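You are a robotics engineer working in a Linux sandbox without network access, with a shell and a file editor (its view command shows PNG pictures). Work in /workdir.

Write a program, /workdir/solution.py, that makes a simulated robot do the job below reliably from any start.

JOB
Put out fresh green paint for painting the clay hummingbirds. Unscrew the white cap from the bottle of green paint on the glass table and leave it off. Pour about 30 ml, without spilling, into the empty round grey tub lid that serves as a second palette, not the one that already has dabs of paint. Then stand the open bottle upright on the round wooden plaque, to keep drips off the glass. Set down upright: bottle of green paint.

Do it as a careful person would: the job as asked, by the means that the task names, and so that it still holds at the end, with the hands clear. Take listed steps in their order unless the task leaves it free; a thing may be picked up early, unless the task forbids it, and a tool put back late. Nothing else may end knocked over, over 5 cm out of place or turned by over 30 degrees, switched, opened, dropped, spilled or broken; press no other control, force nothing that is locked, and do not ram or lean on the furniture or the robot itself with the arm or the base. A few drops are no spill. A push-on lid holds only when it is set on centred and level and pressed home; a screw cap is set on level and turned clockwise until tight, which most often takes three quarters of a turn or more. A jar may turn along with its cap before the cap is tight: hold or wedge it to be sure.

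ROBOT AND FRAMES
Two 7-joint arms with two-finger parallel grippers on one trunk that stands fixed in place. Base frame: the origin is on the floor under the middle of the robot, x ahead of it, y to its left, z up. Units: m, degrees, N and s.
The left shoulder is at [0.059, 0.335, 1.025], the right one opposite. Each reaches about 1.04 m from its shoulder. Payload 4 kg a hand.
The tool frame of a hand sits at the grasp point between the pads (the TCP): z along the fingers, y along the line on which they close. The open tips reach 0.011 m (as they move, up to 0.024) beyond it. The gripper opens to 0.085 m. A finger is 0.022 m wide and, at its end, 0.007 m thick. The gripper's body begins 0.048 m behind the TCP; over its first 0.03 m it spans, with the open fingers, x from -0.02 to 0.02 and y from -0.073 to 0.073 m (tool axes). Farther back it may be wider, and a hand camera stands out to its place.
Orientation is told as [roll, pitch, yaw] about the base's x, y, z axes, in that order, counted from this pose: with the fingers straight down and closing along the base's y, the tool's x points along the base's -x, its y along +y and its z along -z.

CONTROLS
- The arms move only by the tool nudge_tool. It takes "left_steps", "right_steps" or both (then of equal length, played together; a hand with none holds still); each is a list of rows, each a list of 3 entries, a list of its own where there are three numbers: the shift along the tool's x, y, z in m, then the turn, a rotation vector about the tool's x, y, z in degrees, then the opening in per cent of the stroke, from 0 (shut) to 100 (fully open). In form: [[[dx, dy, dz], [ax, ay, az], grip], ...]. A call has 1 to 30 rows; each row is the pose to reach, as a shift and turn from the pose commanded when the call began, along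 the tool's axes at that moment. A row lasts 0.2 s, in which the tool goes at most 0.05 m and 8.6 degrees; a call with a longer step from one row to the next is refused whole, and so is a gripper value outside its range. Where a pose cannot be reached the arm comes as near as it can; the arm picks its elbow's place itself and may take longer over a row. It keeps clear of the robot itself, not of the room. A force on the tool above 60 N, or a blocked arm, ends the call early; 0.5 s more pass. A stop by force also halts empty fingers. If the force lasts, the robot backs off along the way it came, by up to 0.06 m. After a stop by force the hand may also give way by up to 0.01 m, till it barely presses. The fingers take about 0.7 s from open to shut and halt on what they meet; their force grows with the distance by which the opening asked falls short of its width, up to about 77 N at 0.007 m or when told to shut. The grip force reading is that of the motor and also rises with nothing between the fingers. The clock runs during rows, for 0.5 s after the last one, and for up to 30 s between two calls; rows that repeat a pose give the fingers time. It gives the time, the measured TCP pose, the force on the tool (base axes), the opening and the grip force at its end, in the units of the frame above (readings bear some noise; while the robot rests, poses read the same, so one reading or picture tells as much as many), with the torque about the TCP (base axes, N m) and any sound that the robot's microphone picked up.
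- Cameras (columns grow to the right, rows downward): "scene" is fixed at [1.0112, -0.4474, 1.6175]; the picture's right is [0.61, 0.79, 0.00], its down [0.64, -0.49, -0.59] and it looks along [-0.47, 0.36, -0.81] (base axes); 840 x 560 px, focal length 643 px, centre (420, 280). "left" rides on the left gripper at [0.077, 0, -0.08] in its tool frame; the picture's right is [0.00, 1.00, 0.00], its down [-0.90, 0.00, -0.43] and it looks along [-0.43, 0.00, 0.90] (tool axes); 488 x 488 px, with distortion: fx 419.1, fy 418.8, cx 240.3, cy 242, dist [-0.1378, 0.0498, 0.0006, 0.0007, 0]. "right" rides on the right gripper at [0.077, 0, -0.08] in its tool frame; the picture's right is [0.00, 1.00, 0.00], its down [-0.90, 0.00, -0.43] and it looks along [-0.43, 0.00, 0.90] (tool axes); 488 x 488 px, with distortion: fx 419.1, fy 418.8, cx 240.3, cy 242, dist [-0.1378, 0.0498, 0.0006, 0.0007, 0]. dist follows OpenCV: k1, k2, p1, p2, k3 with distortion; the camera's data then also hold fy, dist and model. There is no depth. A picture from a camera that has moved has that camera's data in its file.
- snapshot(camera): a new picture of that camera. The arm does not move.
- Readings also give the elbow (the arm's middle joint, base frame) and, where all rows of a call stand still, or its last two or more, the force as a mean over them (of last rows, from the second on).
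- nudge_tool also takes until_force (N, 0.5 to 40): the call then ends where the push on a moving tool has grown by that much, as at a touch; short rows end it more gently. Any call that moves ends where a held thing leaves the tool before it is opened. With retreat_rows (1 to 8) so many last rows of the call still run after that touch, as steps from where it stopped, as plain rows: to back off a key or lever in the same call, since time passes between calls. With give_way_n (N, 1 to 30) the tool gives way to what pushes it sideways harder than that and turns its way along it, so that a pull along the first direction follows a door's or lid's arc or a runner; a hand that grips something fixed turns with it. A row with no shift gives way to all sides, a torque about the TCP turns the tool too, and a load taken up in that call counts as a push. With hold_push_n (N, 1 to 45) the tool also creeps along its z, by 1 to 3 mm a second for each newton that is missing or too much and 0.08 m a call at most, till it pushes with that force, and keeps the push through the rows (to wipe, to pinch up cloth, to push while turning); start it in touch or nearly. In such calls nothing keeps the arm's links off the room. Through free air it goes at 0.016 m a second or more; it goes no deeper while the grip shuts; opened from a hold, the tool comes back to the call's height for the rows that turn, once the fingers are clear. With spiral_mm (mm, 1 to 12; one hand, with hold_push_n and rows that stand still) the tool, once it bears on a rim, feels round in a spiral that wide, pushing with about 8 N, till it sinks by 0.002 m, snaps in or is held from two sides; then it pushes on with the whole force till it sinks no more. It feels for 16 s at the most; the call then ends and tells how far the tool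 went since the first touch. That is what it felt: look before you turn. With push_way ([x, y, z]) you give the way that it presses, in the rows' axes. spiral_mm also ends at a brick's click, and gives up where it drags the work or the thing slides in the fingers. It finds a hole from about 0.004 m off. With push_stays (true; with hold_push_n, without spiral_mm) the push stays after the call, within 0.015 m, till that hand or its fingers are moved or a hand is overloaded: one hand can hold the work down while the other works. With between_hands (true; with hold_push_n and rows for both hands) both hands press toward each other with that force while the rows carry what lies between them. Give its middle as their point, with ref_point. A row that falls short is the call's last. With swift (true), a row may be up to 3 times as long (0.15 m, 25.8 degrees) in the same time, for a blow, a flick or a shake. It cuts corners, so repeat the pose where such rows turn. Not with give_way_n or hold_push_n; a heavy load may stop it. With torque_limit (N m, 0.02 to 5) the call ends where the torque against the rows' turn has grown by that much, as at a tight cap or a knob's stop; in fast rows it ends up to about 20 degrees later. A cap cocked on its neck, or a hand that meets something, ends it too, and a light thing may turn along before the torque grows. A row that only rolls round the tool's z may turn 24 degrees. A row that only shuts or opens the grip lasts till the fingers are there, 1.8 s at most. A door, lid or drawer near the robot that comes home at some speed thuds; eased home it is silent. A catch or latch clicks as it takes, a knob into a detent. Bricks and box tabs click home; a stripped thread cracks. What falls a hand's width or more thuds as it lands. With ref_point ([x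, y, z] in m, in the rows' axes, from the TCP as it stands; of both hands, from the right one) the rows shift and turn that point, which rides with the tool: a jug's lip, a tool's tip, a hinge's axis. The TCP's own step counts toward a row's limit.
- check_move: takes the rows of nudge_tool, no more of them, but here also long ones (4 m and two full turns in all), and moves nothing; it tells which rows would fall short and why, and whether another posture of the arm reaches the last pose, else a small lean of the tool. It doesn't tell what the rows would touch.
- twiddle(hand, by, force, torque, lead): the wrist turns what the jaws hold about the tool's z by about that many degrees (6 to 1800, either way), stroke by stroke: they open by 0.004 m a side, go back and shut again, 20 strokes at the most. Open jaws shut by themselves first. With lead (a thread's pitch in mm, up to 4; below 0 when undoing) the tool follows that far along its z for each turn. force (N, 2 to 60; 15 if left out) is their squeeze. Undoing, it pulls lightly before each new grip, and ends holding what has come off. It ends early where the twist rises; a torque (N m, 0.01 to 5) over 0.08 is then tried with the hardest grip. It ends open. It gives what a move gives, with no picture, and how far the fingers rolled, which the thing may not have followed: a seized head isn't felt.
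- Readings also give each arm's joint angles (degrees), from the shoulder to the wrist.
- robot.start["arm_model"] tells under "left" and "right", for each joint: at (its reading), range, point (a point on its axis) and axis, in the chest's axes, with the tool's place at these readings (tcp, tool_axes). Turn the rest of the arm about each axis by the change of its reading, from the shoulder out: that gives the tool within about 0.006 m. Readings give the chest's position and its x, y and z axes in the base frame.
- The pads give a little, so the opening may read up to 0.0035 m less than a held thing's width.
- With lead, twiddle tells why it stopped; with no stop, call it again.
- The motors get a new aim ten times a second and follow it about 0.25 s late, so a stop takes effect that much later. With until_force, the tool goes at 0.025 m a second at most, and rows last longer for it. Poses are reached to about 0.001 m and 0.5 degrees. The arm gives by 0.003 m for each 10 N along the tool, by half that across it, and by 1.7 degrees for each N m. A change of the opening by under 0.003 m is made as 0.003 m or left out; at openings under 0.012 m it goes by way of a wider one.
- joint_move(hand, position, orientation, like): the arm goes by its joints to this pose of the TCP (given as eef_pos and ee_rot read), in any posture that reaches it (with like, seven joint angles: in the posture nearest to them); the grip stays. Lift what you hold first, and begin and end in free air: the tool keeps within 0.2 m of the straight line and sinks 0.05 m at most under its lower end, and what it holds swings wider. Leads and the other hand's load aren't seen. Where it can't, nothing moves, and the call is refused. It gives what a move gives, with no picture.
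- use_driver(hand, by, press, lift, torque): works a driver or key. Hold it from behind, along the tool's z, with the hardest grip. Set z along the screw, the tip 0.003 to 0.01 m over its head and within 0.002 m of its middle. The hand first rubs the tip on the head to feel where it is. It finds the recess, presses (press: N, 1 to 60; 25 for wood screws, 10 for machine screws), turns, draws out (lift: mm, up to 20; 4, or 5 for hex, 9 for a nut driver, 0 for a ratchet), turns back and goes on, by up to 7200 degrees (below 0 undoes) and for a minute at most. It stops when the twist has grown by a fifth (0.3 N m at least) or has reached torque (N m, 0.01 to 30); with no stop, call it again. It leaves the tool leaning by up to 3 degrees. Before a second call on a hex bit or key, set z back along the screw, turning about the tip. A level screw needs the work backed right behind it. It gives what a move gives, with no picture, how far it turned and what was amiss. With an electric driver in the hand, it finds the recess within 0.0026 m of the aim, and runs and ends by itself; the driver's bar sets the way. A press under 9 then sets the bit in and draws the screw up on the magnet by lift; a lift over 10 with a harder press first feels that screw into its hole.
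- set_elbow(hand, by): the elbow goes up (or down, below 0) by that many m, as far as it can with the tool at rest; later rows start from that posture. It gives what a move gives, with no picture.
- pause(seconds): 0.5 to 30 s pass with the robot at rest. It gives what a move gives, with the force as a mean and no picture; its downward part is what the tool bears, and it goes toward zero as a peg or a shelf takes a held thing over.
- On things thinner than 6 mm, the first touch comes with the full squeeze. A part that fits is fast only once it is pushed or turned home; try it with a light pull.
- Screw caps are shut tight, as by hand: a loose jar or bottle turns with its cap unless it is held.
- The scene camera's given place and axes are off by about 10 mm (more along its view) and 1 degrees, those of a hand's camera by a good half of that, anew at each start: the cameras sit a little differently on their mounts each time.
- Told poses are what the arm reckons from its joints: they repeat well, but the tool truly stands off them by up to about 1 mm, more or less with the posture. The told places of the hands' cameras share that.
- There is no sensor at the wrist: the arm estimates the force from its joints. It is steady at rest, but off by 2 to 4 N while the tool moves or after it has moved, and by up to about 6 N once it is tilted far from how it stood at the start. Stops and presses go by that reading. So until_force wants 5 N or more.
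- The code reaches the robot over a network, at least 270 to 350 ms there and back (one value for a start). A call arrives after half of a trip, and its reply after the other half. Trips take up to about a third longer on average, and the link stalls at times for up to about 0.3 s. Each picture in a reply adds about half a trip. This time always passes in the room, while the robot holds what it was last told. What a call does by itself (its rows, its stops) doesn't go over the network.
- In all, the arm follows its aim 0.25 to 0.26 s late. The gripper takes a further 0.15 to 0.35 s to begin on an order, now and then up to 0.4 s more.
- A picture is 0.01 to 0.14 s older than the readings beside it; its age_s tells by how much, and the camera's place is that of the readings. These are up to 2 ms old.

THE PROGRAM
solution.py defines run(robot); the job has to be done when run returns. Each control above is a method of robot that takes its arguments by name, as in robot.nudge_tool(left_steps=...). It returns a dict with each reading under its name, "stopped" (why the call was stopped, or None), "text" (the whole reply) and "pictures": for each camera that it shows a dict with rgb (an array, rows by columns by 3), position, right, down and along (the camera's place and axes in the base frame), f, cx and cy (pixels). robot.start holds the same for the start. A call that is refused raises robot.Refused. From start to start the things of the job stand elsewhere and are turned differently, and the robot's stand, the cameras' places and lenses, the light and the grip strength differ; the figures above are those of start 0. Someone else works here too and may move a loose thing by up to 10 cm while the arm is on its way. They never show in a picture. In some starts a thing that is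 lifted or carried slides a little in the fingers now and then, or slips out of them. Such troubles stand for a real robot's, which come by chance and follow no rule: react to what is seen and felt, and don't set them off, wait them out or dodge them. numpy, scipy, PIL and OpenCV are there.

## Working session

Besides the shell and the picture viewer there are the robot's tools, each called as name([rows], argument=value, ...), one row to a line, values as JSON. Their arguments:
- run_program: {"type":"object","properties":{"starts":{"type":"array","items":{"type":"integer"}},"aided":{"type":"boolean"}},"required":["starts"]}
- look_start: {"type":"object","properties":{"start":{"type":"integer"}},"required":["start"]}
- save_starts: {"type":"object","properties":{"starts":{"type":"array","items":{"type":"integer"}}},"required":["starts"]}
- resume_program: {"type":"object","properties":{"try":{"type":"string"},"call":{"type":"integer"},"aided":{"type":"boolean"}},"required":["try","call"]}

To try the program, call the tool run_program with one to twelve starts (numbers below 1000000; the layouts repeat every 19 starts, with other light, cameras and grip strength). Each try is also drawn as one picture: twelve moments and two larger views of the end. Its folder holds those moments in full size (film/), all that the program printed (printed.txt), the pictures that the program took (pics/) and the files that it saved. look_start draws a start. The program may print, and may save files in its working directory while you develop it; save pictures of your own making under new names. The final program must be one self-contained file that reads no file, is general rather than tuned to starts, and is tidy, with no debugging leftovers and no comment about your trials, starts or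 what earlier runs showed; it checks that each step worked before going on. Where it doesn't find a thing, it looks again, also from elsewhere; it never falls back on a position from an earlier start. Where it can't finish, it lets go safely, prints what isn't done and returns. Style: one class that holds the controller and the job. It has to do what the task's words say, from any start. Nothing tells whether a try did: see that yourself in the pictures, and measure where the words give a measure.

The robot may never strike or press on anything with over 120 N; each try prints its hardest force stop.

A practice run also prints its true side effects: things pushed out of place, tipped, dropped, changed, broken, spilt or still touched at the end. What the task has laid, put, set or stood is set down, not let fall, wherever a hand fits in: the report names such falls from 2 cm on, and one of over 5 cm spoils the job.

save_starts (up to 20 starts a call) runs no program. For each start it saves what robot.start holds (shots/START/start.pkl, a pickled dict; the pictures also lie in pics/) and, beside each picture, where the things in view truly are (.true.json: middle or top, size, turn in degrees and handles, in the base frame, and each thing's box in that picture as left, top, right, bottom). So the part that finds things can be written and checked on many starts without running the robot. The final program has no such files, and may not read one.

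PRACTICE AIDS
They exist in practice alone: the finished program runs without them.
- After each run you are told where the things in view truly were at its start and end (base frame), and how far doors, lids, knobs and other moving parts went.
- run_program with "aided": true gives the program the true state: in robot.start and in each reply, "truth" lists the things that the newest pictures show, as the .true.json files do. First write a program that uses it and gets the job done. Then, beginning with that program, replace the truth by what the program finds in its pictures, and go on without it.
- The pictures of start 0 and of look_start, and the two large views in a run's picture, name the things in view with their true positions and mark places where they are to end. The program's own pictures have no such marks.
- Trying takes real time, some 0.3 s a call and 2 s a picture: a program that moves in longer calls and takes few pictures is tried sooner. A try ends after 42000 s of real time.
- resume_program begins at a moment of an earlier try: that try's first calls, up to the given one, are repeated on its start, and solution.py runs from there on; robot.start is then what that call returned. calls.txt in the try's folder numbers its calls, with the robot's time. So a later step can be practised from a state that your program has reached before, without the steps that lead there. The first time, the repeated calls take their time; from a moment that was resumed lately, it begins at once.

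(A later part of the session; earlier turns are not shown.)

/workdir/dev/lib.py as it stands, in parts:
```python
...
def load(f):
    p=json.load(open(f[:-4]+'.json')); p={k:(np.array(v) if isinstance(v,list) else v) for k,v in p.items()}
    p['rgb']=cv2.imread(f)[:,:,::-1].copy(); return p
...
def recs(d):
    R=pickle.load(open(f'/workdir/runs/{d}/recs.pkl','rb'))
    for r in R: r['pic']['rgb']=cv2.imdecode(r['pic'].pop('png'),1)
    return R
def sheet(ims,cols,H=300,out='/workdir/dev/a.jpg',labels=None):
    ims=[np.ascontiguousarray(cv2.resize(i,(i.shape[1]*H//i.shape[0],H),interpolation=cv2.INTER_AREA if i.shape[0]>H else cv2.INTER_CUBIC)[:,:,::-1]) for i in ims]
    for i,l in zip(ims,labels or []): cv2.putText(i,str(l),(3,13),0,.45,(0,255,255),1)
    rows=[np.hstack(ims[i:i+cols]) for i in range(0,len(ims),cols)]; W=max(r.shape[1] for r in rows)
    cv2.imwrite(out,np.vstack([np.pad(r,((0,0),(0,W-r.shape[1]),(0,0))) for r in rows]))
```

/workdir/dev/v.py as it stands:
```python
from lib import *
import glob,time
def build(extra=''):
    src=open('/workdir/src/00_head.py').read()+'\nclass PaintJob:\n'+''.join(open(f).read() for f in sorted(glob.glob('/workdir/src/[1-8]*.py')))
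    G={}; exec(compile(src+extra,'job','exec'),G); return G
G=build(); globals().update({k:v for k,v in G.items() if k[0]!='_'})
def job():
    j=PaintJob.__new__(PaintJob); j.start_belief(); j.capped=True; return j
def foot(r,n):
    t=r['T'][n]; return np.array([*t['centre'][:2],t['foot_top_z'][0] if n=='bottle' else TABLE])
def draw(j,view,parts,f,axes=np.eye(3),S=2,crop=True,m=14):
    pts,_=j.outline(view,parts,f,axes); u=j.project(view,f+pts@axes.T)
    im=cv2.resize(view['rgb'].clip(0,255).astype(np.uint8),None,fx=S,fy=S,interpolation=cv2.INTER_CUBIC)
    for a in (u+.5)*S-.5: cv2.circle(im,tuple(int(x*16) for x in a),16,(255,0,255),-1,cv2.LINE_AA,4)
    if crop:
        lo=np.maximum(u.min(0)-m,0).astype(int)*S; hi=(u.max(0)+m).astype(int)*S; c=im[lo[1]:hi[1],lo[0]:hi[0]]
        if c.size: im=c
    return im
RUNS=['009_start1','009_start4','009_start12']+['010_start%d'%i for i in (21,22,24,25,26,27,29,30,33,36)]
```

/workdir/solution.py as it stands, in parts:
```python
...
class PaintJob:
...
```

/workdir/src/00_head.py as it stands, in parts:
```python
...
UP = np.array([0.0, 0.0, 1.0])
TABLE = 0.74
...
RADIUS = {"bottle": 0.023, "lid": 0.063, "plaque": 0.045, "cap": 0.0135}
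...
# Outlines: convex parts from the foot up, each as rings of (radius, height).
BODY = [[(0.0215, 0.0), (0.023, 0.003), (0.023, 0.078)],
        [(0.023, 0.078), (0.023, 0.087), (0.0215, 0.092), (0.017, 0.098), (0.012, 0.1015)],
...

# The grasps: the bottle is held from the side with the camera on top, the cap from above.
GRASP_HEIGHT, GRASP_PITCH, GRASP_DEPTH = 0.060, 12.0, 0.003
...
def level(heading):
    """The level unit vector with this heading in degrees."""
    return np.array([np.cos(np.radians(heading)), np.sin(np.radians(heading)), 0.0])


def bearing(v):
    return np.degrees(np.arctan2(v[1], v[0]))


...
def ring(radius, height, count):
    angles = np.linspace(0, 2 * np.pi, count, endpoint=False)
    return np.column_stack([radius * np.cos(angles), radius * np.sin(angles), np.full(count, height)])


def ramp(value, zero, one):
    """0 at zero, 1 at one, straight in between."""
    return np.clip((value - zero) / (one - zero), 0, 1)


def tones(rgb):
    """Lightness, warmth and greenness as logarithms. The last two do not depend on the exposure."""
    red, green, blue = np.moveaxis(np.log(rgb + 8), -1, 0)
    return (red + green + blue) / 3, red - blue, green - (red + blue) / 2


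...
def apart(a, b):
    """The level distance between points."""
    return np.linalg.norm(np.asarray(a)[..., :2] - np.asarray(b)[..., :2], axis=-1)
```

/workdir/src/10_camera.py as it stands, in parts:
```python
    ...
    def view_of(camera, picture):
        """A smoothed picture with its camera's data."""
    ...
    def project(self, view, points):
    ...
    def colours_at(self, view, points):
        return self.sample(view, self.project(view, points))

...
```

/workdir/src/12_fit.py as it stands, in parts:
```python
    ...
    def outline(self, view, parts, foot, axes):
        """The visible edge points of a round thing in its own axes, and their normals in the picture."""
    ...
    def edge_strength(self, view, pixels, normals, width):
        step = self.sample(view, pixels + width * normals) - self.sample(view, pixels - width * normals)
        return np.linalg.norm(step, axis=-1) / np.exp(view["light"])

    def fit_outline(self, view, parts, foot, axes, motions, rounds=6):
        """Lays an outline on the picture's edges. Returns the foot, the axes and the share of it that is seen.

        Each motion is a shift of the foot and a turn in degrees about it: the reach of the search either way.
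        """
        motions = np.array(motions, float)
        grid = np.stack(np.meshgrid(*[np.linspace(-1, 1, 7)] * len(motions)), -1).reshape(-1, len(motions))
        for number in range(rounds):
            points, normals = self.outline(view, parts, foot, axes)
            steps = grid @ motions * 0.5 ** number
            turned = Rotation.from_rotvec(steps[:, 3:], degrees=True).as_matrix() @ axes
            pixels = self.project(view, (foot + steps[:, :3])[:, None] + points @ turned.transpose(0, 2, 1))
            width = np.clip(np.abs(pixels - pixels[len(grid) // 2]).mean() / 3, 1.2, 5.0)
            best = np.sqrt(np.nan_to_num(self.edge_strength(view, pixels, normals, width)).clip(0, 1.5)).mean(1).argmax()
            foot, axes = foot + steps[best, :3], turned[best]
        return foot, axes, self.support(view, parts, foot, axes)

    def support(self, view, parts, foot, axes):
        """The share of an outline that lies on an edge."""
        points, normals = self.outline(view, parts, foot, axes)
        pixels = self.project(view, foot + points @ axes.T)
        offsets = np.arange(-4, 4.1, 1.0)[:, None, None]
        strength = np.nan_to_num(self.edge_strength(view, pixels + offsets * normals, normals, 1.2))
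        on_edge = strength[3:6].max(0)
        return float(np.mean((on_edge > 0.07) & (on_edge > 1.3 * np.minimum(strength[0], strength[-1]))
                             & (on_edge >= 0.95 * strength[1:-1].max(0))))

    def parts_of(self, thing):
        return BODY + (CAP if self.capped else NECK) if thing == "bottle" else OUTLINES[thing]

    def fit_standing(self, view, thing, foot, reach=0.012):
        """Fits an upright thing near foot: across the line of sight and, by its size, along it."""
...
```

```bash
cd /workdir; python - <<'E'
s=open('src/00_head.py').read()
a=s.index('BODY = [['); b=s.index('# The grasps')
s=s[:a]+'''BODY = [[(0.0215, 0.0), (0.0228, 0.005), (0.0228, 0.0783)],
        [(0.0228, 0.0783), (0.0228, 0.088), (0.0222, 0.091), (0.017, 0.0974), (0.012, 0.1015)],
        [(0.0134, 0.103), (0.0134, 0.1044)]]
CAP = [[(0.0139, 0.108), (0.0139, 0.125), (0.0134, 0.1268)]]
NECK = [[(0.0105, 0.1046), (0.0105, 0.1235)], [(0.0095, 0.1235)]]
OUTLINES = {"lid": [[(0.0595, 0.0014), (0.0633, 0.0075)]],
            "plaque": [[(0.0447, 0.002), (0.0447, 0.011)], [(0.044, 0.0118)]]}

'''+s[b:]
open('src/00_head.py','w').write(s)
E
cd dev; cat > t4.py <<'E'
from v import *
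np.set_printoptions(precision=2,suppress=True,linewidth=200)
M=pickle.load(open('mounts.pkl','rb')); j=job()
def disc(r,h): return np.vstack([ring(r*k,h,n) for k,n in((.25,4),(.55,8),(.82,12))])
out={}
for run in RUNS:
  for r in recs(run):
    if r['tag'] not in('survey','pre','near','watch','end','near2','plaque0'): continue
    if r['cam']!='scene' and (run,r['cam']) not in M: continue
    v=j.view_of(r['cam'],r['pic']); j.belief[j.slots[r['cam']]]=M.get((run,r['cam']),0)
    med=np.array([np.median(t) for t in tones(v['rgb'][::4,::4])])
    def add(k,p):
        c=j.colours_at(v,p)
        if np.isnan(c).any(): return
        t=np.array(tones(c)); out.setdefault((k,r['tag'],r['cam']),[]).append([*np.median(t,1),*(np.median(t,1)-med),*t.std(1)])
    if r['tag'] in('survey','pre','watch'): add('lid',foot(r,'lid')+disc(.06,.003))
    if r['tag'] in('survey','pre'): add('plaque',foot(r,'plaque')+disc(.044,.012))
    f=foot(r,'bottle'); h=bearing(v['eye']-f); arc=lambda R,z,w=60:f+np.array([R*level(h+a)+z*UP for a in np.linspace(-w,w,7)])
    if r['tag'] in('survey','pre','near','end'):
        add('shoulder',arc(.021,.091)); add('label',arc(.023,.072)); add('foot',arc(.022,.004,40))
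        if r['tag']!='end': add('cap',f+disc(.011,.127))
for k in sorted(out):
    a=np.array(out[k]); print(k,len(a),'\n   min',a.min(0),'\n   max',a.max(0))
E
python t4.py
```

```text
('cap', 'near', 'right') 12 
   min [ 5.09 -0.07 -0.01  0.65 -0.16 -0.03  0.06  0.    0.03] 
   max [ 5.39  0.1   0.01  0.78 -0.06 -0.02  0.24  0.02  0.15]
('cap', 'pre', 'right') 12 
   min [ 5.06 -0.07 -0.01  0.75 -0.5  -0.05  0.07  0.    0.03] 
   max [ 5.36  0.1   0.01  0.91 -0.27 -0.03  0.27  0.02  0.18]
('cap', 'survey', 'left') 5 
   min [ 5.09 -0.04 -0.02  0.83 -0.57 -0.04  0.08  0.    0.03] 
   max [ 5.33  0.06  0.02  0.97 -0.5  -0.04  0.12  0.02  0.05]
('cap', 'survey', 'right') 10 
   min [ 5.06 -0.07 -0.    0.75 -0.61 -0.04  0.07  0.    0.03] 
   max [ 5.39  0.1   0.02  0.89 -0.53 -0.03  0.15  0.01  0.06]
('cap', 'survey', 'scene') 13 
   min [ 4.01 -0.11  0.   -0.44 -0.53 -0.03  0.04  0.01  0.01] 
   max [5.36 0.47 0.1  0.96 0.38 0.09 0.51 0.32 0.06]
('foot', 'end', 'left') 12 
   min [ 3.72  0.07  0.26 -0.68 -0.18  0.23  0.03  0.02  0.04] 
   max [ 4.22  0.48  0.45 -0.33  0.2   0.42  0.15  0.05  0.08]
('foot', 'end', 'right') 12 
   min [ 3.73  0.22  0.17 -0.68 -0.19  0.12  0.09  0.01  0.03] 
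   max [ 4.32  0.49  0.24 -0.04 -0.06  0.2   0.15  0.06  0.07]
('foot', 'near', 'right') 12 
   min [ 3.69 -0.02  0.34 -0.86 -0.07  0.31  0.03  0.03  0.02] 
   max [ 4.    0.52  0.56 -0.59  0.36  0.52  0.17  0.11  0.08]
('foot', 'pre', 'right') 12 
   min [ 3.67  0.07  0.17 -0.73 -0.2   0.13  0.07  0.04  0.02] 
   max [ 4.11  0.58  0.28 -0.35  0.11  0.23  0.25  0.17  0.07]
('foot', 'survey', 'left') 8 
   min [ 3.82 -0.05 -0.01 -0.63 -0.58 -0.05  0.04  0.01  0.02] 
   max [4.64 0.59 0.33 0.14 0.04 0.3  0.29 0.14 0.11]
('foot', 'survey', 'right') 12 
   min [ 3.86  0.06  0.05 -0.56 -0.51  0.01  0.02  0.02  0.01] 
   max [ 4.26  0.68  0.35 -0.1   0.04  0.32  0.27  0.21  0.15]
('foot', 'survey', 'scene') 13 
   min [ 3.48 -0.07  0.   -0.82 -0.38 -0.02  0.04  0.01  0.  ] 
   max [5.24 0.65 0.39 0.91 0.37 0.35 0.44 0.27 0.31]
('label', 'end', 'left') 12 
   min [ 4.47  0.04 -0.    0.07 -0.2  -0.02  0.04  0.03  0.  ] 
   max [ 5.02  0.18  0.04  0.42 -0.06 -0.    0.29  0.06  0.08]
('label', 'end', 'right') 12 
   min [ 4.44  0.05  0.01 -0.13 -0.37 -0.04  0.05  0.02  0.  ] 
   max [ 4.83  0.3   0.02  0.35 -0.21 -0.01  0.28  0.08  0.01]
('label', 'near', 'right') 12 
   min [ 4.43  0.02 -0.   -0.15 -0.03 -0.03  0.06  0.02  0.  ] 
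   max [ 4.91  0.22  0.03  0.31  0.08 -0.    0.32  0.06  0.01]
('label', 'pre', 'right') 12 
   min [ 4.29  0.04  0.   -0.11 -0.35 -0.04  0.04  0.01  0.  ] 
   max [ 4.87  0.27  0.03  0.43 -0.11 -0.01  0.27  0.07  0.01]
('label', 'survey', 'left') 7 
   min [ 4.45  0.05 -0.01  0.08 -0.49 -0.03  0.06  0.04  0.01] 
   max [ 4.79  0.22  0.05  0.42 -0.35 -0.02  0.37  0.1   0.01]
('label', 'survey', 'right') 10 
   min [ 4.34  0.03  0.    0.03 -0.5  -0.04  0.06  0.02  0.  ] 
   max [ 5.06  0.26  0.04  0.48 -0.27 -0.    0.27  0.07  0.03]
('label', 'survey', 'scene') 13 
   min [ 4.29 -0.12 -0.01 -0.08 -0.46 -0.02  0.05  0.04  0.01] 
   max [ 5.23  0.18  0.17  0.83 -0.08  0.15  0.48  0.31  0.28]
('lid', 'pre', 'right') 3 
   min [ 4.88 -0.07  0.02  0.54 -0.46 -0.02  0.03  0.03  0.  ] 
   max [ 5.05  0.05  0.02  0.61 -0.29 -0.01  0.08  0.03  0.01]
('lid', 'survey', 'left') 12 
   min [ 4.72 -0.07 -0.    0.38 -0.59 -0.03  0.03  0.02  0.  ] 
   max [ 5.18  0.07  0.04  0.67 -0.51 -0.02  0.11  0.04  0.01]
('lid', 'survey', 'right') 5 
   min [ 4.82 -0.08  0.02  0.51 -0.61 -0.02  0.04  0.02  0.  ] 
   max [ 5.1   0.05  0.03  0.62 -0.51 -0.01  0.07  0.03  0.01]
('lid', 'survey', 'scene') 13 
   min [ 4.34 -0.13 -0.01 -0.11 -0.55 -0.02  0.04  0.02  0.  ] 
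   max [5.1  0.19 0.05 0.73 0.06 0.01 0.29 0.2  0.02]
('lid', 'watch', 'left') 12 
   min [ 4.81 -0.07 -0.01  0.39 -0.25 -0.01  0.06  0.02  0.  ] 
   max [ 5.23  0.07  0.04  0.53 -0.11  0.    0.5   0.05  0.12]
('plaque', 'pre', 'right') 5 
   min [ 4.69  0.36  0.06  0.42 -0.03  0.02  0.04  0.02  0.  ] 
   max [5.03 0.57 0.07 0.59 0.11 0.03 0.41 0.14 0.02]
('plaque', 'survey', 'right') 12 
   min [ 4.68  0.34  0.06  0.37 -0.16  0.01  0.03  0.02  0.  ] 
   max [ 5.1   0.58  0.08  0.56 -0.07  0.03  0.06  0.03  0.01]
('plaque', 'survey', 'scene') 13 
   min [ 4.68  0.33  0.04  0.2  -0.1   0.02  0.03  0.02  0.  ] 
   max [5.06 0.53 0.09 0.67 0.34 0.05 0.35 0.18 0.01]
('shoulder', 'end', 'left') 12 
   min [ 4.45 -0.1   0.15  0.04 -0.35  0.15  0.05  0.01  0.01] 
   max [ 4.95  0.09  0.21  0.33 -0.14  0.18  0.2   0.04  0.11]
('shoulder', 'end', 'right') 12 
   min [ 4.37 -0.09  0.18 -0.08 -0.5   0.14  0.06  0.01  0.  ] 
   max [ 4.74  0.13  0.2   0.34 -0.34  0.18  0.25  0.06  0.09]
('shoulder', 'near', 'right') 12 
   min [ 4.44 -0.11  0.18 -0.09 -0.16  0.15  0.06  0.01  0.01] 
   max [ 4.79  0.14  0.2   0.18 -0.02  0.17  0.25  0.05  0.09]
('shoulder', 'pre', 'right') 12 
   min [ 4.35 -0.1   0.19  0.03 -0.49  0.15  0.06  0.01  0.  ] 
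   max [ 4.75  0.14  0.21  0.35 -0.24  0.17  0.2   0.05  0.09]
('shoulder', 'survey', 'left') 7 
   min [ 4.29 -0.09  0.17  0.03 -0.62  0.13  0.05  0.01  0.01] 
   max [ 4.92  0.11  0.22  0.42 -0.45  0.17  0.1   0.07  0.05]
('shoulder', 'survey', 'right') 10 
   min [ 4.38 -0.05  0.18  0.07 -0.59  0.13  0.07  0.    0.01] 
   max [ 4.69  0.14  0.2   0.24 -0.47  0.16  0.22  0.05  0.07]
('shoulder', 'survey', 'scene') 13 
   min [ 4.16 -0.16 -0.   -0.35 -0.47 -0.02  0.05  0.02  0.01] 
   max [ 5.15  0.1   0.21  0.7  -0.1   0.16  0.44  0.34  0.14]
```

```bash
cd /workdir; python - <<'E'
s=open('src/00_head.py').read()
s=s.replace('''# The grasps:''','''# Colours: the middle and the tolerance of lightness (against the picture's), warmth and greenness.
COLOURS = {"white": ((0.85, 0.0, 0.0), (0.45, 0.18, 0.06)),
           "pale green": ((0.15, 0.0, 0.19), (0.45, 0.22, 0.07)),
           "label": ((0.15, 0.12, 0.01), (0.50, 0.22, 0.04)),
           "grey": ((0.55, 0.0, 0.02), (0.40, 0.16, 0.04)),
           "wood": ((0.50, 0.45, 0.07), (0.30, 0.18, 0.02))}

# The grasps:''')
open('src/00_head.py','w').write(s)
E
cat > src/14_find.py <<'E'

    # ----------------------------------------------------------------- finding

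    def share_of(self, view, points, colour):
        """The share of the points, along the last axis but one, that show a colour."""
        middle, tolerance = COLOURS[colour]
        seen = np.stack(tones(self.colours_at(view, points)), -1) - [view["light"], 0, 0]
        return np.nan_to_num(ramp(np.abs(seen - middle) / tolerance, 1.6, 1.0).prod(-1)).mean(-1)

    def likeness(self, view, thing, feet):
        """From 0 to 1: how well the colours agree with the thing standing at each of the feet."""
        feet = feet[:, None]
        if thing != "bottle":
            radius, colour = RADIUS[thing], "grey" if thing == "lid" else "wood"
            height = OUTLINES[thing][-1][-1][1]
            inside = np.vstack([ring(radius * share, height, count) for share, count in ((0.3, 4), (0.6, 8), (0.85, 14))])
            around = self.share_of(view, feet + ring(radius + 0.009, height / 2, 16), colour)
            return self.share_of(view, feet + inside, colour) * (1 - 0.7 * around)
        facing = np.arctan2(*(view["eye"] - feet)[..., 1::-1].T).T + np.linspace(-1, 1, 7)
        outward = np.stack([np.cos(facing), np.sin(facing), 0 * facing], -1)
        shoulder = self.share_of(view, feet + 0.021 * outward + 0.092 * UP, "pale green")
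        label = self.share_of(view, feet + 0.023 * outward + 0.070 * UP, "label")
        if self.capped:
            top = self.share_of(view, feet + ring(0.008, 0.127, 7), "white")
        else:
            top = self.share_of(view, feet + 0.0105 * outward + 0.114 * UP, "pale green")
        return shoulder * (0.4 + 0.6 * label) * (0.2 + 0.8 * top)

    def search(self, view, thing, middle, span):
        """The foot of the thing within a span either way of a place, or None."""
        x, y = np.meshgrid(np.arange(-span[0], span[0], 0.005), np.arange(-span[1], span[1], 0.005))
        feet = middle + np.column_stack([x.ravel(), y.ravel(), np.zeros(x.size)])
        scores = self.likeness(view, thing, feet)
        found = []
        while len(found) < 3 and scores.max() > 0.3:
            start = feet[scores.argmax()]
            scores[apart(feet, start) < 0.04] = 0
            foot, support = self.fit_standing(view, thing, start)
            found.append((support * self.likeness(view, thing, foot[None])[0], support, foot))
        return found
E
cd dev; cat > t5.py <<'E'
from v import *
np.set_printoptions(precision=2,suppress=True,linewidth=200)
j=job(); T=time.time(); n=0
for run in RUNS:
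  for r in recs(run):
    if r['tag'] not in('survey',): continue
    v=j.view_of(r['cam'],r['pic']); o=''
    for th in('bottle','lid','plaque'):
        F=j.search(v,th,np.array([.78,0,TABLE]),(.26,.56)); f0=foot(r,th); u=j.project(v,f0+.05*UP*(th=='bottle')); n+=1
        vis=np.abs(u-v['centre']).max()<215 or r['cam']=='scene'
        o+=' | %s%s '%(th[0],'*' if vis else '')+' '.join('%s%.2f/%.2f'%('OK' if apart(f,f0)<.04 else 'x',a,s) for a,s,f in F)
    print(run[4:],r['cam'],o)
print((time.time()-T)/n)
E
python t5.py
```

```text
start1 left  | b  | l* OK0.98/0.98 x0.31/0.51 x0.31/0.49 | p x0.21/0.38 x0.24/0.43 x0.12/0.23
start1 right  | b* OK0.60/0.68 | l* OK1.00/1.00 x0.30/0.67 OK0.54/0.54 | p* OK0.56/0.78 x0.31/0.48 x0.29/0.52
start1 scene  | b* OK0.65/0.81 | l* OK0.87/0.90 x0.23/0.43 x0.26/0.52 | p* OK0.74/0.85 x0.17/0.38 x0.10/0.35
start4 left  | b* OK0.72/0.77 | l* OK1.00/1.00 x0.19/0.40 OK0.46/0.46 | p x0.18/0.44 x0.18/0.41 x0.17/0.45
start4 right  | b* OK0.59/0.74 | l x0.34/0.56 x0.31/0.56 x0.27/0.57 | p* OK0.77/0.79 x0.18/0.41 OK0.16/0.32
start4 scene  | b* x0.57/0.75 x0.00/0.59 x0.00/0.51 | l* OK0.78/1.00 x0.25/0.37 x0.42/0.63 | p* OK0.72/0.77 x0.36/0.48 x0.17/0.35
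start12 left  | b  | l* OK1.00/1.00 x0.17/0.43 x0.25/0.43 | p OK0.19/0.39 x0.14/0.35 x0.11/0.33
start12 right  | b* OK0.60/0.75 | l* OK1.00/1.00 x0.46/0.62 x0.29/0.40 | p* OK0.83/0.83 OK0.32/0.40 OK0.29/0.34
start12 scene  | b* OK0.72/0.77 | l* OK1.00/1.00 x0.29/0.53 x0.27/0.54 | p* OK0.85/0.85 x0.23/0.42 x0.17/0.34
start21 left  | b  | l* OK1.00/1.00 OK0.11/0.28 x0.15/0.47 | p x0.12/0.45 x0.16/0.41 x0.14/0.42
start21 right  | b* OK0.54/0.86 | l x0.30/0.52 x0.28/0.51 x0.23/0.43 | p* OK0.73/0.73 OK0.21/0.44 OK0.39/0.43
start21 scene  | b* OK0.78/0.80 | l* OK1.00/1.00 x0.38/0.59 x0.27/0.66 | p* OK0.72/0.77 x0.26/0.62 x0.11/0.43
start22 left  | b* OK0.74/0.84 | l* OK0.83/0.83 x0.18/0.51 OK0.52/0.52 | p x0.16/0.50 x0.21/0.53 x0.09/0.40
start22 right  | b  | l* OK1.00/1.00 x0.31/0.56 x0.34/0.60 | p* OK0.58/0.78 x0.19/0.43 x0.09/0.28
start22 scene  | b* OK0.29/0.77 OK0.00/0.44 | l* OK1.00/1.00 x0.21/0.39 x0.39/0.46 | p* OK0.70/0.72 x0.14/0.31 x0.27/0.37
start24 left  | b* OK0.42/0.54 | l* OK0.99/0.99 x0.24/0.44 OK0.38/0.38 | p x0.15/0.42 x0.23/0.45 OK0.21/0.49
start24 right  | b* OK0.47/0.78 | l x0.29/0.51 x0.36/0.60 x0.33/0.57 | p* OK0.49/0.71 x0.16/0.34 x0.19/0.35
start24 scene  | b* OK0.24/0.82 | l* OK0.91/1.00 x0.16/0.44 OK0.29/0.36 | p* OK0.55/0.75 x0.12/0.29 x0.23/0.44
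start25 left  | b* OK0.52/0.59 | l* OK1.00/1.00 x0.24/0.48 OK0.42/0.48 | p x0.18/0.48 x0.08/0.29 x0.09/0.40
start25 right  | b* OK0.67/0.71 | l* OK1.00/1.00 x0.48/0.61 x0.32/0.52 | p* OK0.83/0.85 x0.16/0.38 x0.15/0.37
start25 scene  | b* OK0.57/0.76 | l* OK1.00/1.00 x0.34/0.60 x0.30/0.50 | p* OK0.72/0.73 x0.38/0.57 x0.27/0.55
start26 left  | b* OK0.56/0.80 | l* OK1.00/1.00 x0.19/0.46 x0.11/0.53 | p x0.25/0.41 x0.16/0.36 x0.19/0.39
start26 right  | b  | l x0.32/0.51 x0.33/0.50 x0.21/0.40 | p* OK0.86/0.87 OK0.16/0.34 OK0.20/0.25
start26 scene  | b* OK0.66/0.80 OK0.04/0.47 | l* OK0.92/1.00 x0.25/0.47 x0.23/0.47 | p* OK0.37/0.76 OK0.14/0.34 OK0.13/0.38
start27 left  | b* OK0.60/0.67 | l* OK1.00/1.00 OK0.43/0.43 OK0.22/0.28 | p OK0.32/0.48 x0.14/0.38 x0.09/0.25
start27 right  | b* OK0.63/0.76 | l x0.38/0.56 x0.34/0.59 x0.33/0.57 | p* OK0.79/0.79 x0.12/0.39 OK0.18/0.35
start27 scene  | b* x0.52/0.81 x0.00/0.47 x0.00/0.39 | l* OK0.84/1.00 x0.26/0.51 OK0.84/1.00 | p* OK0.83/0.83 x0.18/0.46 x0.11/0.48
start29 left  | b* OK0.54/0.60 | l* OK1.00/1.00 x0.26/0.51 x0.14/0.59 | p x0.11/0.24 x0.20/0.36 x0.19/0.39
start29 right  | b* OK0.49/0.75 | l* OK1.00/1.00 x0.33/0.54 x0.34/0.56 | p* OK0.90/0.92 x0.20/0.39 x0.13/0.28
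start29 scene  | b* OK0.42/0.82 | l* OK0.97/1.00 x0.21/0.41 x0.23/0.44 | p* OK0.80/0.80 OK0.18/0.27 OK0.58/0.58
start30 left  | b* OK0.31/0.56 | l* OK0.98/0.99 x0.32/0.48 x0.23/0.39 | p x0.19/0.41 x0.27/0.42 x0.18/0.29
start30 right  | b  | l x0.32/0.51 x0.37/0.62 x0.23/0.50 | p* OK0.76/0.77 x0.23/0.36 x0.16/0.39
start30 scene  | b* x0.00/0.49 x0.00/0.36 OK0.37/0.84 | l* OK0.94/1.00 x0.28/0.45 x0.28/0.50 | p* OK0.64/0.75 x0.21/0.48 x0.17/0.29
start33 left  | b  | l* OK0.99/1.00 x0.16/0.40 OK0.16/0.21 | p x0.22/0.42 x0.16/0.36 x0.23/0.50
start33 right  | b* OK0.62/0.71 | l x0.39/0.59 x0.34/0.53 x0.27/0.57 | p* OK0.74/0.80 x0.07/0.31 x0.09/0.37
start33 scene  | b* OK0.65/0.74 x0.00/0.38 | l* OK0.97/0.99 x0.39/0.64 x0.30/0.54 | p* OK0.51/0.68 x0.16/0.45 x0.23/0.57
start36 left  | b  | l* OK0.87/0.93 x0.18/0.44 OK0.23/0.39 | p x0.12/0.30 x0.13/0.40 x0.11/0.39
start36 right  | b* OK0.71/0.81 | l* OK1.00/1.00 x0.39/0.61 x0.23/0.46 | p* OK0.76/0.81 x0.23/0.41 x0.12/0.32
start36 scene  | b* OK0.74/0.86 | l* OK1.00/1.00 OK0.45/0.49 x0.16/0.50 | p* OK0.25/0.82 x0.22/0.55 x0.07/0.42
0.16073409920064813
```

```bash
cd /workdir; python - <<'E'
s=open('src/12_fit.py').read()
a=s.index('        on_edge = strength[3:6]'); b=s.index('    def parts_of')
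s=s[:a]+'''        across = strength[3:6].max(0)
        along = self.edge_strength(view, pixels, normals[:, ::-1] * [1, -1], 1.2)
        on_edge = (across > 0.05) & (across > 3 * along) & (across > 1.3 * np.minimum(strength[0], strength[-1]))
        return float(np.mean(on_edge & (across >= 0.9 * strength[1:-1].max(0))))

'''+s[b:]
open('src/12_fit.py','w').write(s)
E
sed -i 's/(0.30, 0.18, 0.02)/(0.30, 0.18, 0.025)/' src/00_head.py
cd dev; cat > t5.py <<'E'
from v import *
np.set_printoptions(precision=2,suppress=True,linewidth=250)
j=job(); T=time.time(); n=0; S={}
for run in RUNS:
  for r in recs(run):
    if r['tag'] not in('survey','pre','near','watch','end','near2','at'): continue
    v=j.view_of(r['cam'],r['pic']); j.capped=r['tag'] in('survey','pre','near','at')
    for th in('bottle','lid','plaque'):
        if th!='bottle' and r['tag'] in('end','near2','at','near'): continue
        if r['tag']=='watch' and th!='lid': continue
        f0=foot(r,th); 
        if th=='bottle' and r['T'][th]['tilt']>1: continue
        F=j.search(v,th,np.array([.78,0,f0[2]]),(.26,.56)); u=j.project(v,f0+.05*UP*(th=='bottle')); n+=1
        vis=np.abs(u-v['centre']).max()<205 or r['cam']=='scene'
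        d=S.setdefault((th,r['tag'],r['cam']=='scene'),([],[]))
        if vis: d[0].append(max([(a,s) for a,s,f in F if apart(f,f0)<.06]+[(0,0)]))
        d[1].append(max([(a,s) for a,s,f in F if apart(f,f0)>.06]+[(0,0)]))
for k,(a,b) in sorted(S.items()):
    print(k,len(a),'true',' '.join('%.2f/%.2f'%x for x in sorted(a)[:6]),' false',' '.join('%.2f/%.2f'%x for x in sorted(b)[-3:]))
E
python t5.py
```

```text
('bottle', 'at', False) 13 true 0.03/0.27 0.28/0.36 0.28/0.35 0.30/0.39 0.34/0.47 0.37/0.58  false 0.00/0.25 0.01/0.23 0.03/0.30
('bottle', 'end', False) 24 true 0.50/0.77 0.55/0.67 0.57/0.71 0.60/0.75 0.60/0.78 0.64/0.74  false 0.00/0.00 0.00/0.00 0.00/0.00
('bottle', 'near', False) 13 true 0.30/0.39 0.34/0.46 0.49/0.49 0.52/0.75 0.52/0.75 0.60/0.74  false 0.04/0.26 0.04/0.31 0.10/0.36
('bottle', 'near2', False) 12 true 0.44/0.53 0.52/0.73 0.56/0.74 0.59/0.79 0.62/0.82 0.62/0.82  false 0.00/0.00 0.00/0.00 0.07/0.37
('bottle', 'pre', False) 13 true 0.47/0.71 0.54/0.72 0.58/0.76 0.59/0.67 0.62/0.74 0.63/0.75  false 0.00/0.00 0.00/0.00 0.00/0.00
('bottle', 'survey', False) 15 true 0.26/0.48 0.42/0.71 0.43/0.65 0.46/0.57 0.48/0.54 0.48/0.60  false 0.00/0.00 0.00/0.00 0.00/0.00
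('bottle', 'survey', True) 13 true 0.00/0.31 0.21/0.72 0.27/0.72 0.35/0.80 0.37/0.72 0.49/0.65  false 0.00/0.25 0.00/0.37 0.46/0.61
('lid', 'pre', False) 4 true 0.53/0.60 0.80/0.87 0.95/0.99 1.00/1.00  false 0.16/0.33 0.17/0.32 0.25/0.46
('lid', 'survey', False) 19 true 0.79/0.84 0.87/0.87 0.92/0.92 0.96/0.98 0.98/0.98 0.98/0.98  false 0.32/0.49 0.41/0.56 0.44/0.57
('lid', 'survey', True) 13 true 0.76/0.97 0.83/0.99 0.87/0.90 0.91/1.00 0.92/0.98 0.92/1.00  false 0.32/0.49 0.35/0.52 0.37/0.60
('lid', 'watch', False) 13 true 0.34/0.53 0.74/0.74 0.74/0.76 0.81/0.81 0.84/0.88 0.84/0.84  false 0.24/0.44 0.27/0.47 0.28/0.56
('plaque', 'pre', False) 5 true 0.21/0.34 0.42/0.54 0.48/0.72 0.61/0.65 0.71/0.72  false 0.13/0.27 0.13/0.24 0.21/0.27
('plaque', 'survey', False) 13 true 0.43/0.69 0.48/0.71 0.60/0.73 0.65/0.67 0.70/0.79 0.71/0.78  false 0.16/0.26 0.19/0.33 0.23/0.33
('plaque', 'survey', True) 13 true 0.48/0.63 0.49/0.81 0.57/0.78 0.60/0.73 0.62/0.73 0.66/0.76  false 0.21/0.42 0.21/0.32 0.35/0.46
```

```bash
cd /workdir/dev; cat > t6.py <<'E'
from v import *
j=job(); ims=[];L=[]
for run in RUNS:
  for r in recs(run):
    if r['tag'] not in('survey','pre','near','watch','at') or r['cam']=='scene': continue
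    v=j.view_of(r['cam'],r['pic']); j.capped=True
    for th in('bottle','lid','plaque'):
        if th!='bottle' and r['tag'] in('at','near'): continue
        if r['tag']=='watch' and th!='lid': continue
        f0=foot(r,th); u=j.project(v,f0+.05*UP*(th=='bottle'))
        if np.abs(u-v['centre']).max()>205: continue
        F=j.search(v,th,f0,(.05,.05)); a,s,f=max(F+[(0,0,f0)],key=lambda x:x[0])
        if s<(.55 if th!='lid' else .8): ims.append(draw(j,v,j.parts_of(th),f,S=2)); L.append('%s %s %.2f/%.2f'%(run[9:],r['tag'],a,s)); print(L[-1],np.round((f-f0)*1e3))
sheet(ims,7,380,labels=L)
E
python t6.py
```

```text
1 pre 0.21/0.31 [13. -1. -0.]
1 at 0.27/0.44 [-4. -2.  3.]
1 watch 0.74/0.76 [-5.  1.  1.]
4 near 0.28/0.37 [-1.  3.  3.]
4 at 0.17/0.32 [-3.  1.  3.]
4 watch 0.74/0.74 [-4.  3. -3.]
21 at 0.33/0.48 [ 1. -2.  1.]
25 near 0.34/0.46 [ 0. -6. -5.]
29 pre 0.42/0.54 [ 2. -1.  8.]
30 survey 0.26/0.48 [4. 2. 6.]
30 pre 0.53/0.60 [-2.  8. -1.]
33 at 0.28/0.38 [11. 11.  3.]
36 near 0.44/0.49 [-1.  9.  3.]
36 watch 0.33/0.52 [-1. -8. -0.]
```

View /workdir/dev/a.jpg

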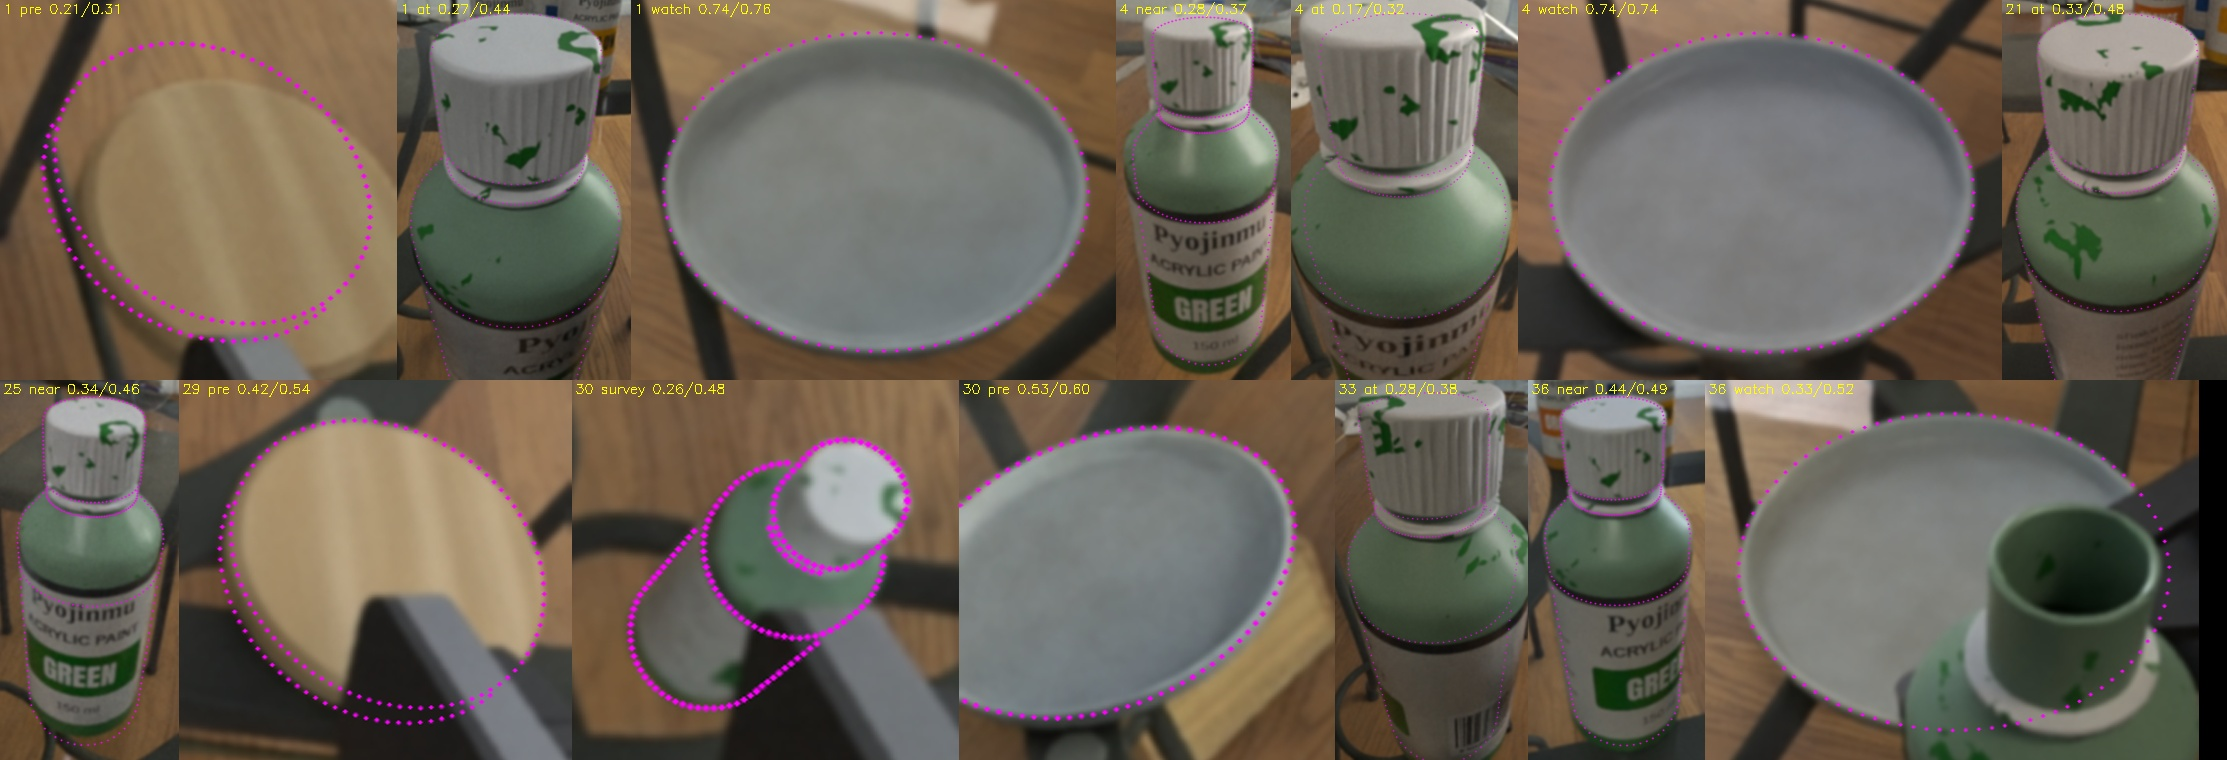

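```bash
cd /workdir/dev; cat > t7.py <<'E'
from v import *
import sys
M=pickle.load(open('mounts.pkl','rb')); j=job(); rng=np.random.default_rng(0)
def fit(self, view, parts, foot, axes, motions, rounds=7,shrink=.55,cap=12,div=3,pw=.5):
        motions = np.array(motions, float)
        grid = np.stack(np.meshgrid(*[np.linspace(-1, 1, 7)] * len(motions)), -1).reshape(-1, len(motions))
        for number in range(rounds):
            points, normals = self.outline(view, parts, foot, axes)
            steps = grid @ motions * shrink ** number
            turned = Rotation.from_rotvec(steps[:, 3:], degrees=True).as_matrix() @ axes
            pixels = self.project(view, (foot + steps[:, :3])[:, None] + points @ turned.transpose(0, 2, 1))
            width = np.clip(np.abs(pixels - pixels[len(grid) // 2]).mean() / div, 1.2, cap)
            best = (np.nan_to_num(self.edge_strength(view, pixels, normals, width)).clip(0, 1.5)**pw).mean(1).argmax()
            foot, axes = foot + steps[best, :3], turned[best]
        return foot, axes, self.support(view, parts, foot, axes)
def cem(self, view, parts, foot, axes, motions, rounds=9,N=250,E=20,div=2.5,cap=8,pw=.5):
        motions = np.array(motions, float); g=np.random.default_rng(0); S=np.eye(len(motions))*.6
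        for number in range(rounds):
            points, normals = self.outline(view, parts, foot, axes)
            z=g.standard_normal((N,len(motions)))@S.T; z[0]=0
            steps = z @ motions
            turned = Rotation.from_rotvec(steps[:, 3:], degrees=True).as_matrix() @ axes
            pixels = self.project(view, (foot + steps[:, :3])[:, None] + points @ turned.transpose(0, 2, 1))
            width = np.clip(np.abs(pixels - pixels[0]).mean() / div, 1.2, cap)
            el = np.argsort(-(np.nan_to_num(self.edge_strength(view, pixels, normals, width)).clip(0, 1.5)**pw).mean(1))[:E]
            foot, axes = foot + steps[el[0], :3], turned[el[0]]; d=z[el]-z[el[0]]; S=np.linalg.cholesky(d.T@d/E+.05*S@S.T)
        return foot, axes, self.support(view, parts, foot, axes)
C=[]
for run in RUNS:
  for r in recs(run):
    if r['tag'] not in('pre','near','at','open','near2','cap') or (run,r['cam']) not in M or r['T']['bottle']['tilt']>0: continue
    if r['tag']=='cap' and rng.random()<.6: continue
    v=j.view_of(r['cam'],r['pic']); C.append((r['tag'],v,M[run,r['cam']],foot(r,'bottle'),rng.uniform(-1,1,(2,3))*[.009,.009,.005]))
import functools
for name,fn in dict(old=functools.partial(fit,rounds=6,shrink=.5,cap=5),new=fit,new2=functools.partial(fit,div=2),new3=functools.partial(fit,rounds=9,shrink=.65),cem=cem).items():
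    PaintJob.fit_outline=fn; E={}; T=time.time()
    for tag,v,m,f0,ds in C:
        j.belief[j.slots[v['camera']]]=m; j.capped=tag not in('open','near2')
        for d in ds:
            f,s=j.fit_standing(v,'bottle',f0+d); E.setdefault(tag,[]).append(np.linalg.norm(f-f0))
    print(name,'%.2fs'%((time.time()-T)/2/len(C)),{k:(round(float(np.median(e))*1e3,1),int((np.array(e)>.003).sum()),len(e)) for k,e in E.items()},flush=True)
E
python t7.py
```

```text
job:219: FutureWarning: functools.partial will be a method descriptor in future Python versions; wrap it in staticmethod() if you want to preserve the old behavior
Traceback (most recent call last):
  File "/workdir/dev/t7.py", line 40, in <module>
    f,s=j.fit_standing(v,'bottle',f0+d); E.setdefault(tag,[]).append(np.linalg.norm(f-f0))
        ~~~~~~~~~~~~~~^^^^^^^^^^^^^^^^^
  File "job", line 219, in fit_standing
TypeError: fit() missing 1 required positional argument: 'motions'
```

```bash
cd /workdir/dev; sed -i 's/functools.partial(/functools.partialmethod(/g' t7.py; python t7.py
```

```text
old 0.06s {'pre': (1.1, 1, 24), 'near': (0.6, 0, 24), 'at': (1.1, 1, 24), 'near2': (1.2, 2, 24), 'open': (0.9, 1, 22), 'cap': (1.5, 3, 36)}
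new 0.07s {'pre': (1.0, 0, 24), 'near': (0.6, 0, 24), 'at': (1.0, 0, 24), 'near2': (1.0, 0, 24), 'open': (0.7, 3, 22), 'cap': (1.5, 0, 36)}
new2 0.07s {'pre': (1.1, 1, 24), 'near': (0.6, 1, 24), 'at': (1.1, 0, 24), 'near2': (1.1, 4, 24), 'open': (1.9, 7, 22), 'cap': (1.7, 7, 36)}
new3 0.09s {'pre': (1.1, 0, 24), 'near': (0.6, 0, 24), 'at': (1.0, 0, 24), 'near2': (1.1, 0, 24), 'open': (0.6, 0, 22), 'cap': (1.5, 0, 36)}
cem 0.07s {'pre': (1.2, 0, 24), 'near': (0.6, 0, 24), 'at': (1.0, 0, 24), 'near2': (1.0, 0, 24), 'open': (0.5, 0, 22), 'cap': (1.4, 0, 36)}
```

```bash
cd /workdir; python - <<'E'
s=open('src/12_fit.py').read()
a=s.index('    def fit_outline'); b=s.index('    def support')
s=s[:a]+'''    def fit_outline(self, view, parts, foot, axes, motions):
        """Lays an outline on the picture's edges by an ever narrower random search.

        Each motion is a shift of the foot and a turn in degrees about it: the first reach of the search.
        Returns the foot, the axes and the share of the outline that is seen.
        """
        chance, spread = np.random.default_rng(0), 0.6 * np.eye(len(motions))
        for _ in range(3 * len(motions)):
            points, normals = self.outline(view, parts, foot, axes)
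            trials = np.vstack([np.zeros(len(motions)), chance.standard_normal((250, len(motions))) @ spread.T])
            steps = trials @ motions
            turned = Rotation.from_rotvec(steps[:, 3:], degrees=True).as_matrix() @ axes
            pixels = self.project(view, (foot + steps[:, :3])[:, None] + points @ turned.transpose(0, 2, 1))
            width = np.clip(np.abs(pixels - pixels[0]).mean() / 2.5, 1.2, 8.0)
            strength = np.nan_to_num(self.edge_strength(view, pixels, normals, width))
            best = np.argsort(-np.sqrt(strength.clip(0, 1.5)).mean(1))[:20]
            foot, axes = foot + steps[best[0], :3], turned[best[0]]
            scatter = trials[best] - trials[best[0]]
            spread = np.linalg.cholesky(scatter.T @ scatter / len(best) + 0.05 * spread @ spread.T)
        return foot, axes, self.support(view, parts, foot, axes)

'''+s[b:]
open('src/12_fit.py','w').write(s)
E
cd dev; cat > t8.py <<'E'
from v import *
M=pickle.load(open('mounts.pkl','rb')); j=job(); ims=[];L=[]
for run in RUNS:
    R=[r for r in recs(run) if r['tag']=='pour']
    for r in (R[-6],R[-2]):
        v=j.view_of(r['cam'],r['pic']); j.belief[:6]=M.get((run,'left'),0); f,s=j.fit_standing(v,'lid',foot(r,'lid'))
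        g=np.arange(-.07,.07,.0007); X,Y=np.meshgrid(g,g); c=j.colours_at(v,f+np.stack([X,Y,0*X+.004],-1))
        ims.append(np.nan_to_num(c).astype(np.uint8)); L.append('%s %.2f'%(run[9:],s)); gr=tones(c)[2]
        ims.append(cv2.applyColorMap((np.nan_to_num(gr)*200).clip(0,255).astype(np.uint8),cv2.COLORMAP_JET)[:,:,::-1]); L.append('')
sheet(ims,8,200,labels=L)
E
python t8.py; grep -h -A30 '^p66' ../runs/010_start2[16]/log.txt | grep -E 'tilt|back|final' | cut -c1-40 | paste - - - -
```

```text
tilt 78 154.0 0.0	tilt 81 157.6 0.0	tilt 84 160.7 0.0	tilt 87 163.8 0.0
tilt 90 166.8 0.0	tilt 93 169.9 11.9	tilt 93 172.8 23.1	tilt 93 175.7 29.1
tilt 94.3 178.8 35.6	tilt 95.6 181.9 43.1	tilt 96.89999999999999 185.0 52.1	tilt 96.89999999999999 188.0 57.6
tilt 98.19999999999999 191.2 62.7	back 194.9 69.78125	tilt 78 149.0 0.0	tilt 81 152.5 0.0
tilt 84 155.4 0.0	tilt 87 158.3 0.0	tilt 90 161.2 0.0	tilt 93 164.2 16.5
tilt 93 167.1 27.7	tilt 93 170.0 34.2	tilt 94.3 173.0 41.2	tilt 95.6 176.0 47.7
tilt 96.89999999999999 178.9 56.5	tilt 98.19999999999999 181.9 64.1	back 185.4 71.45125	final 75.51375
```

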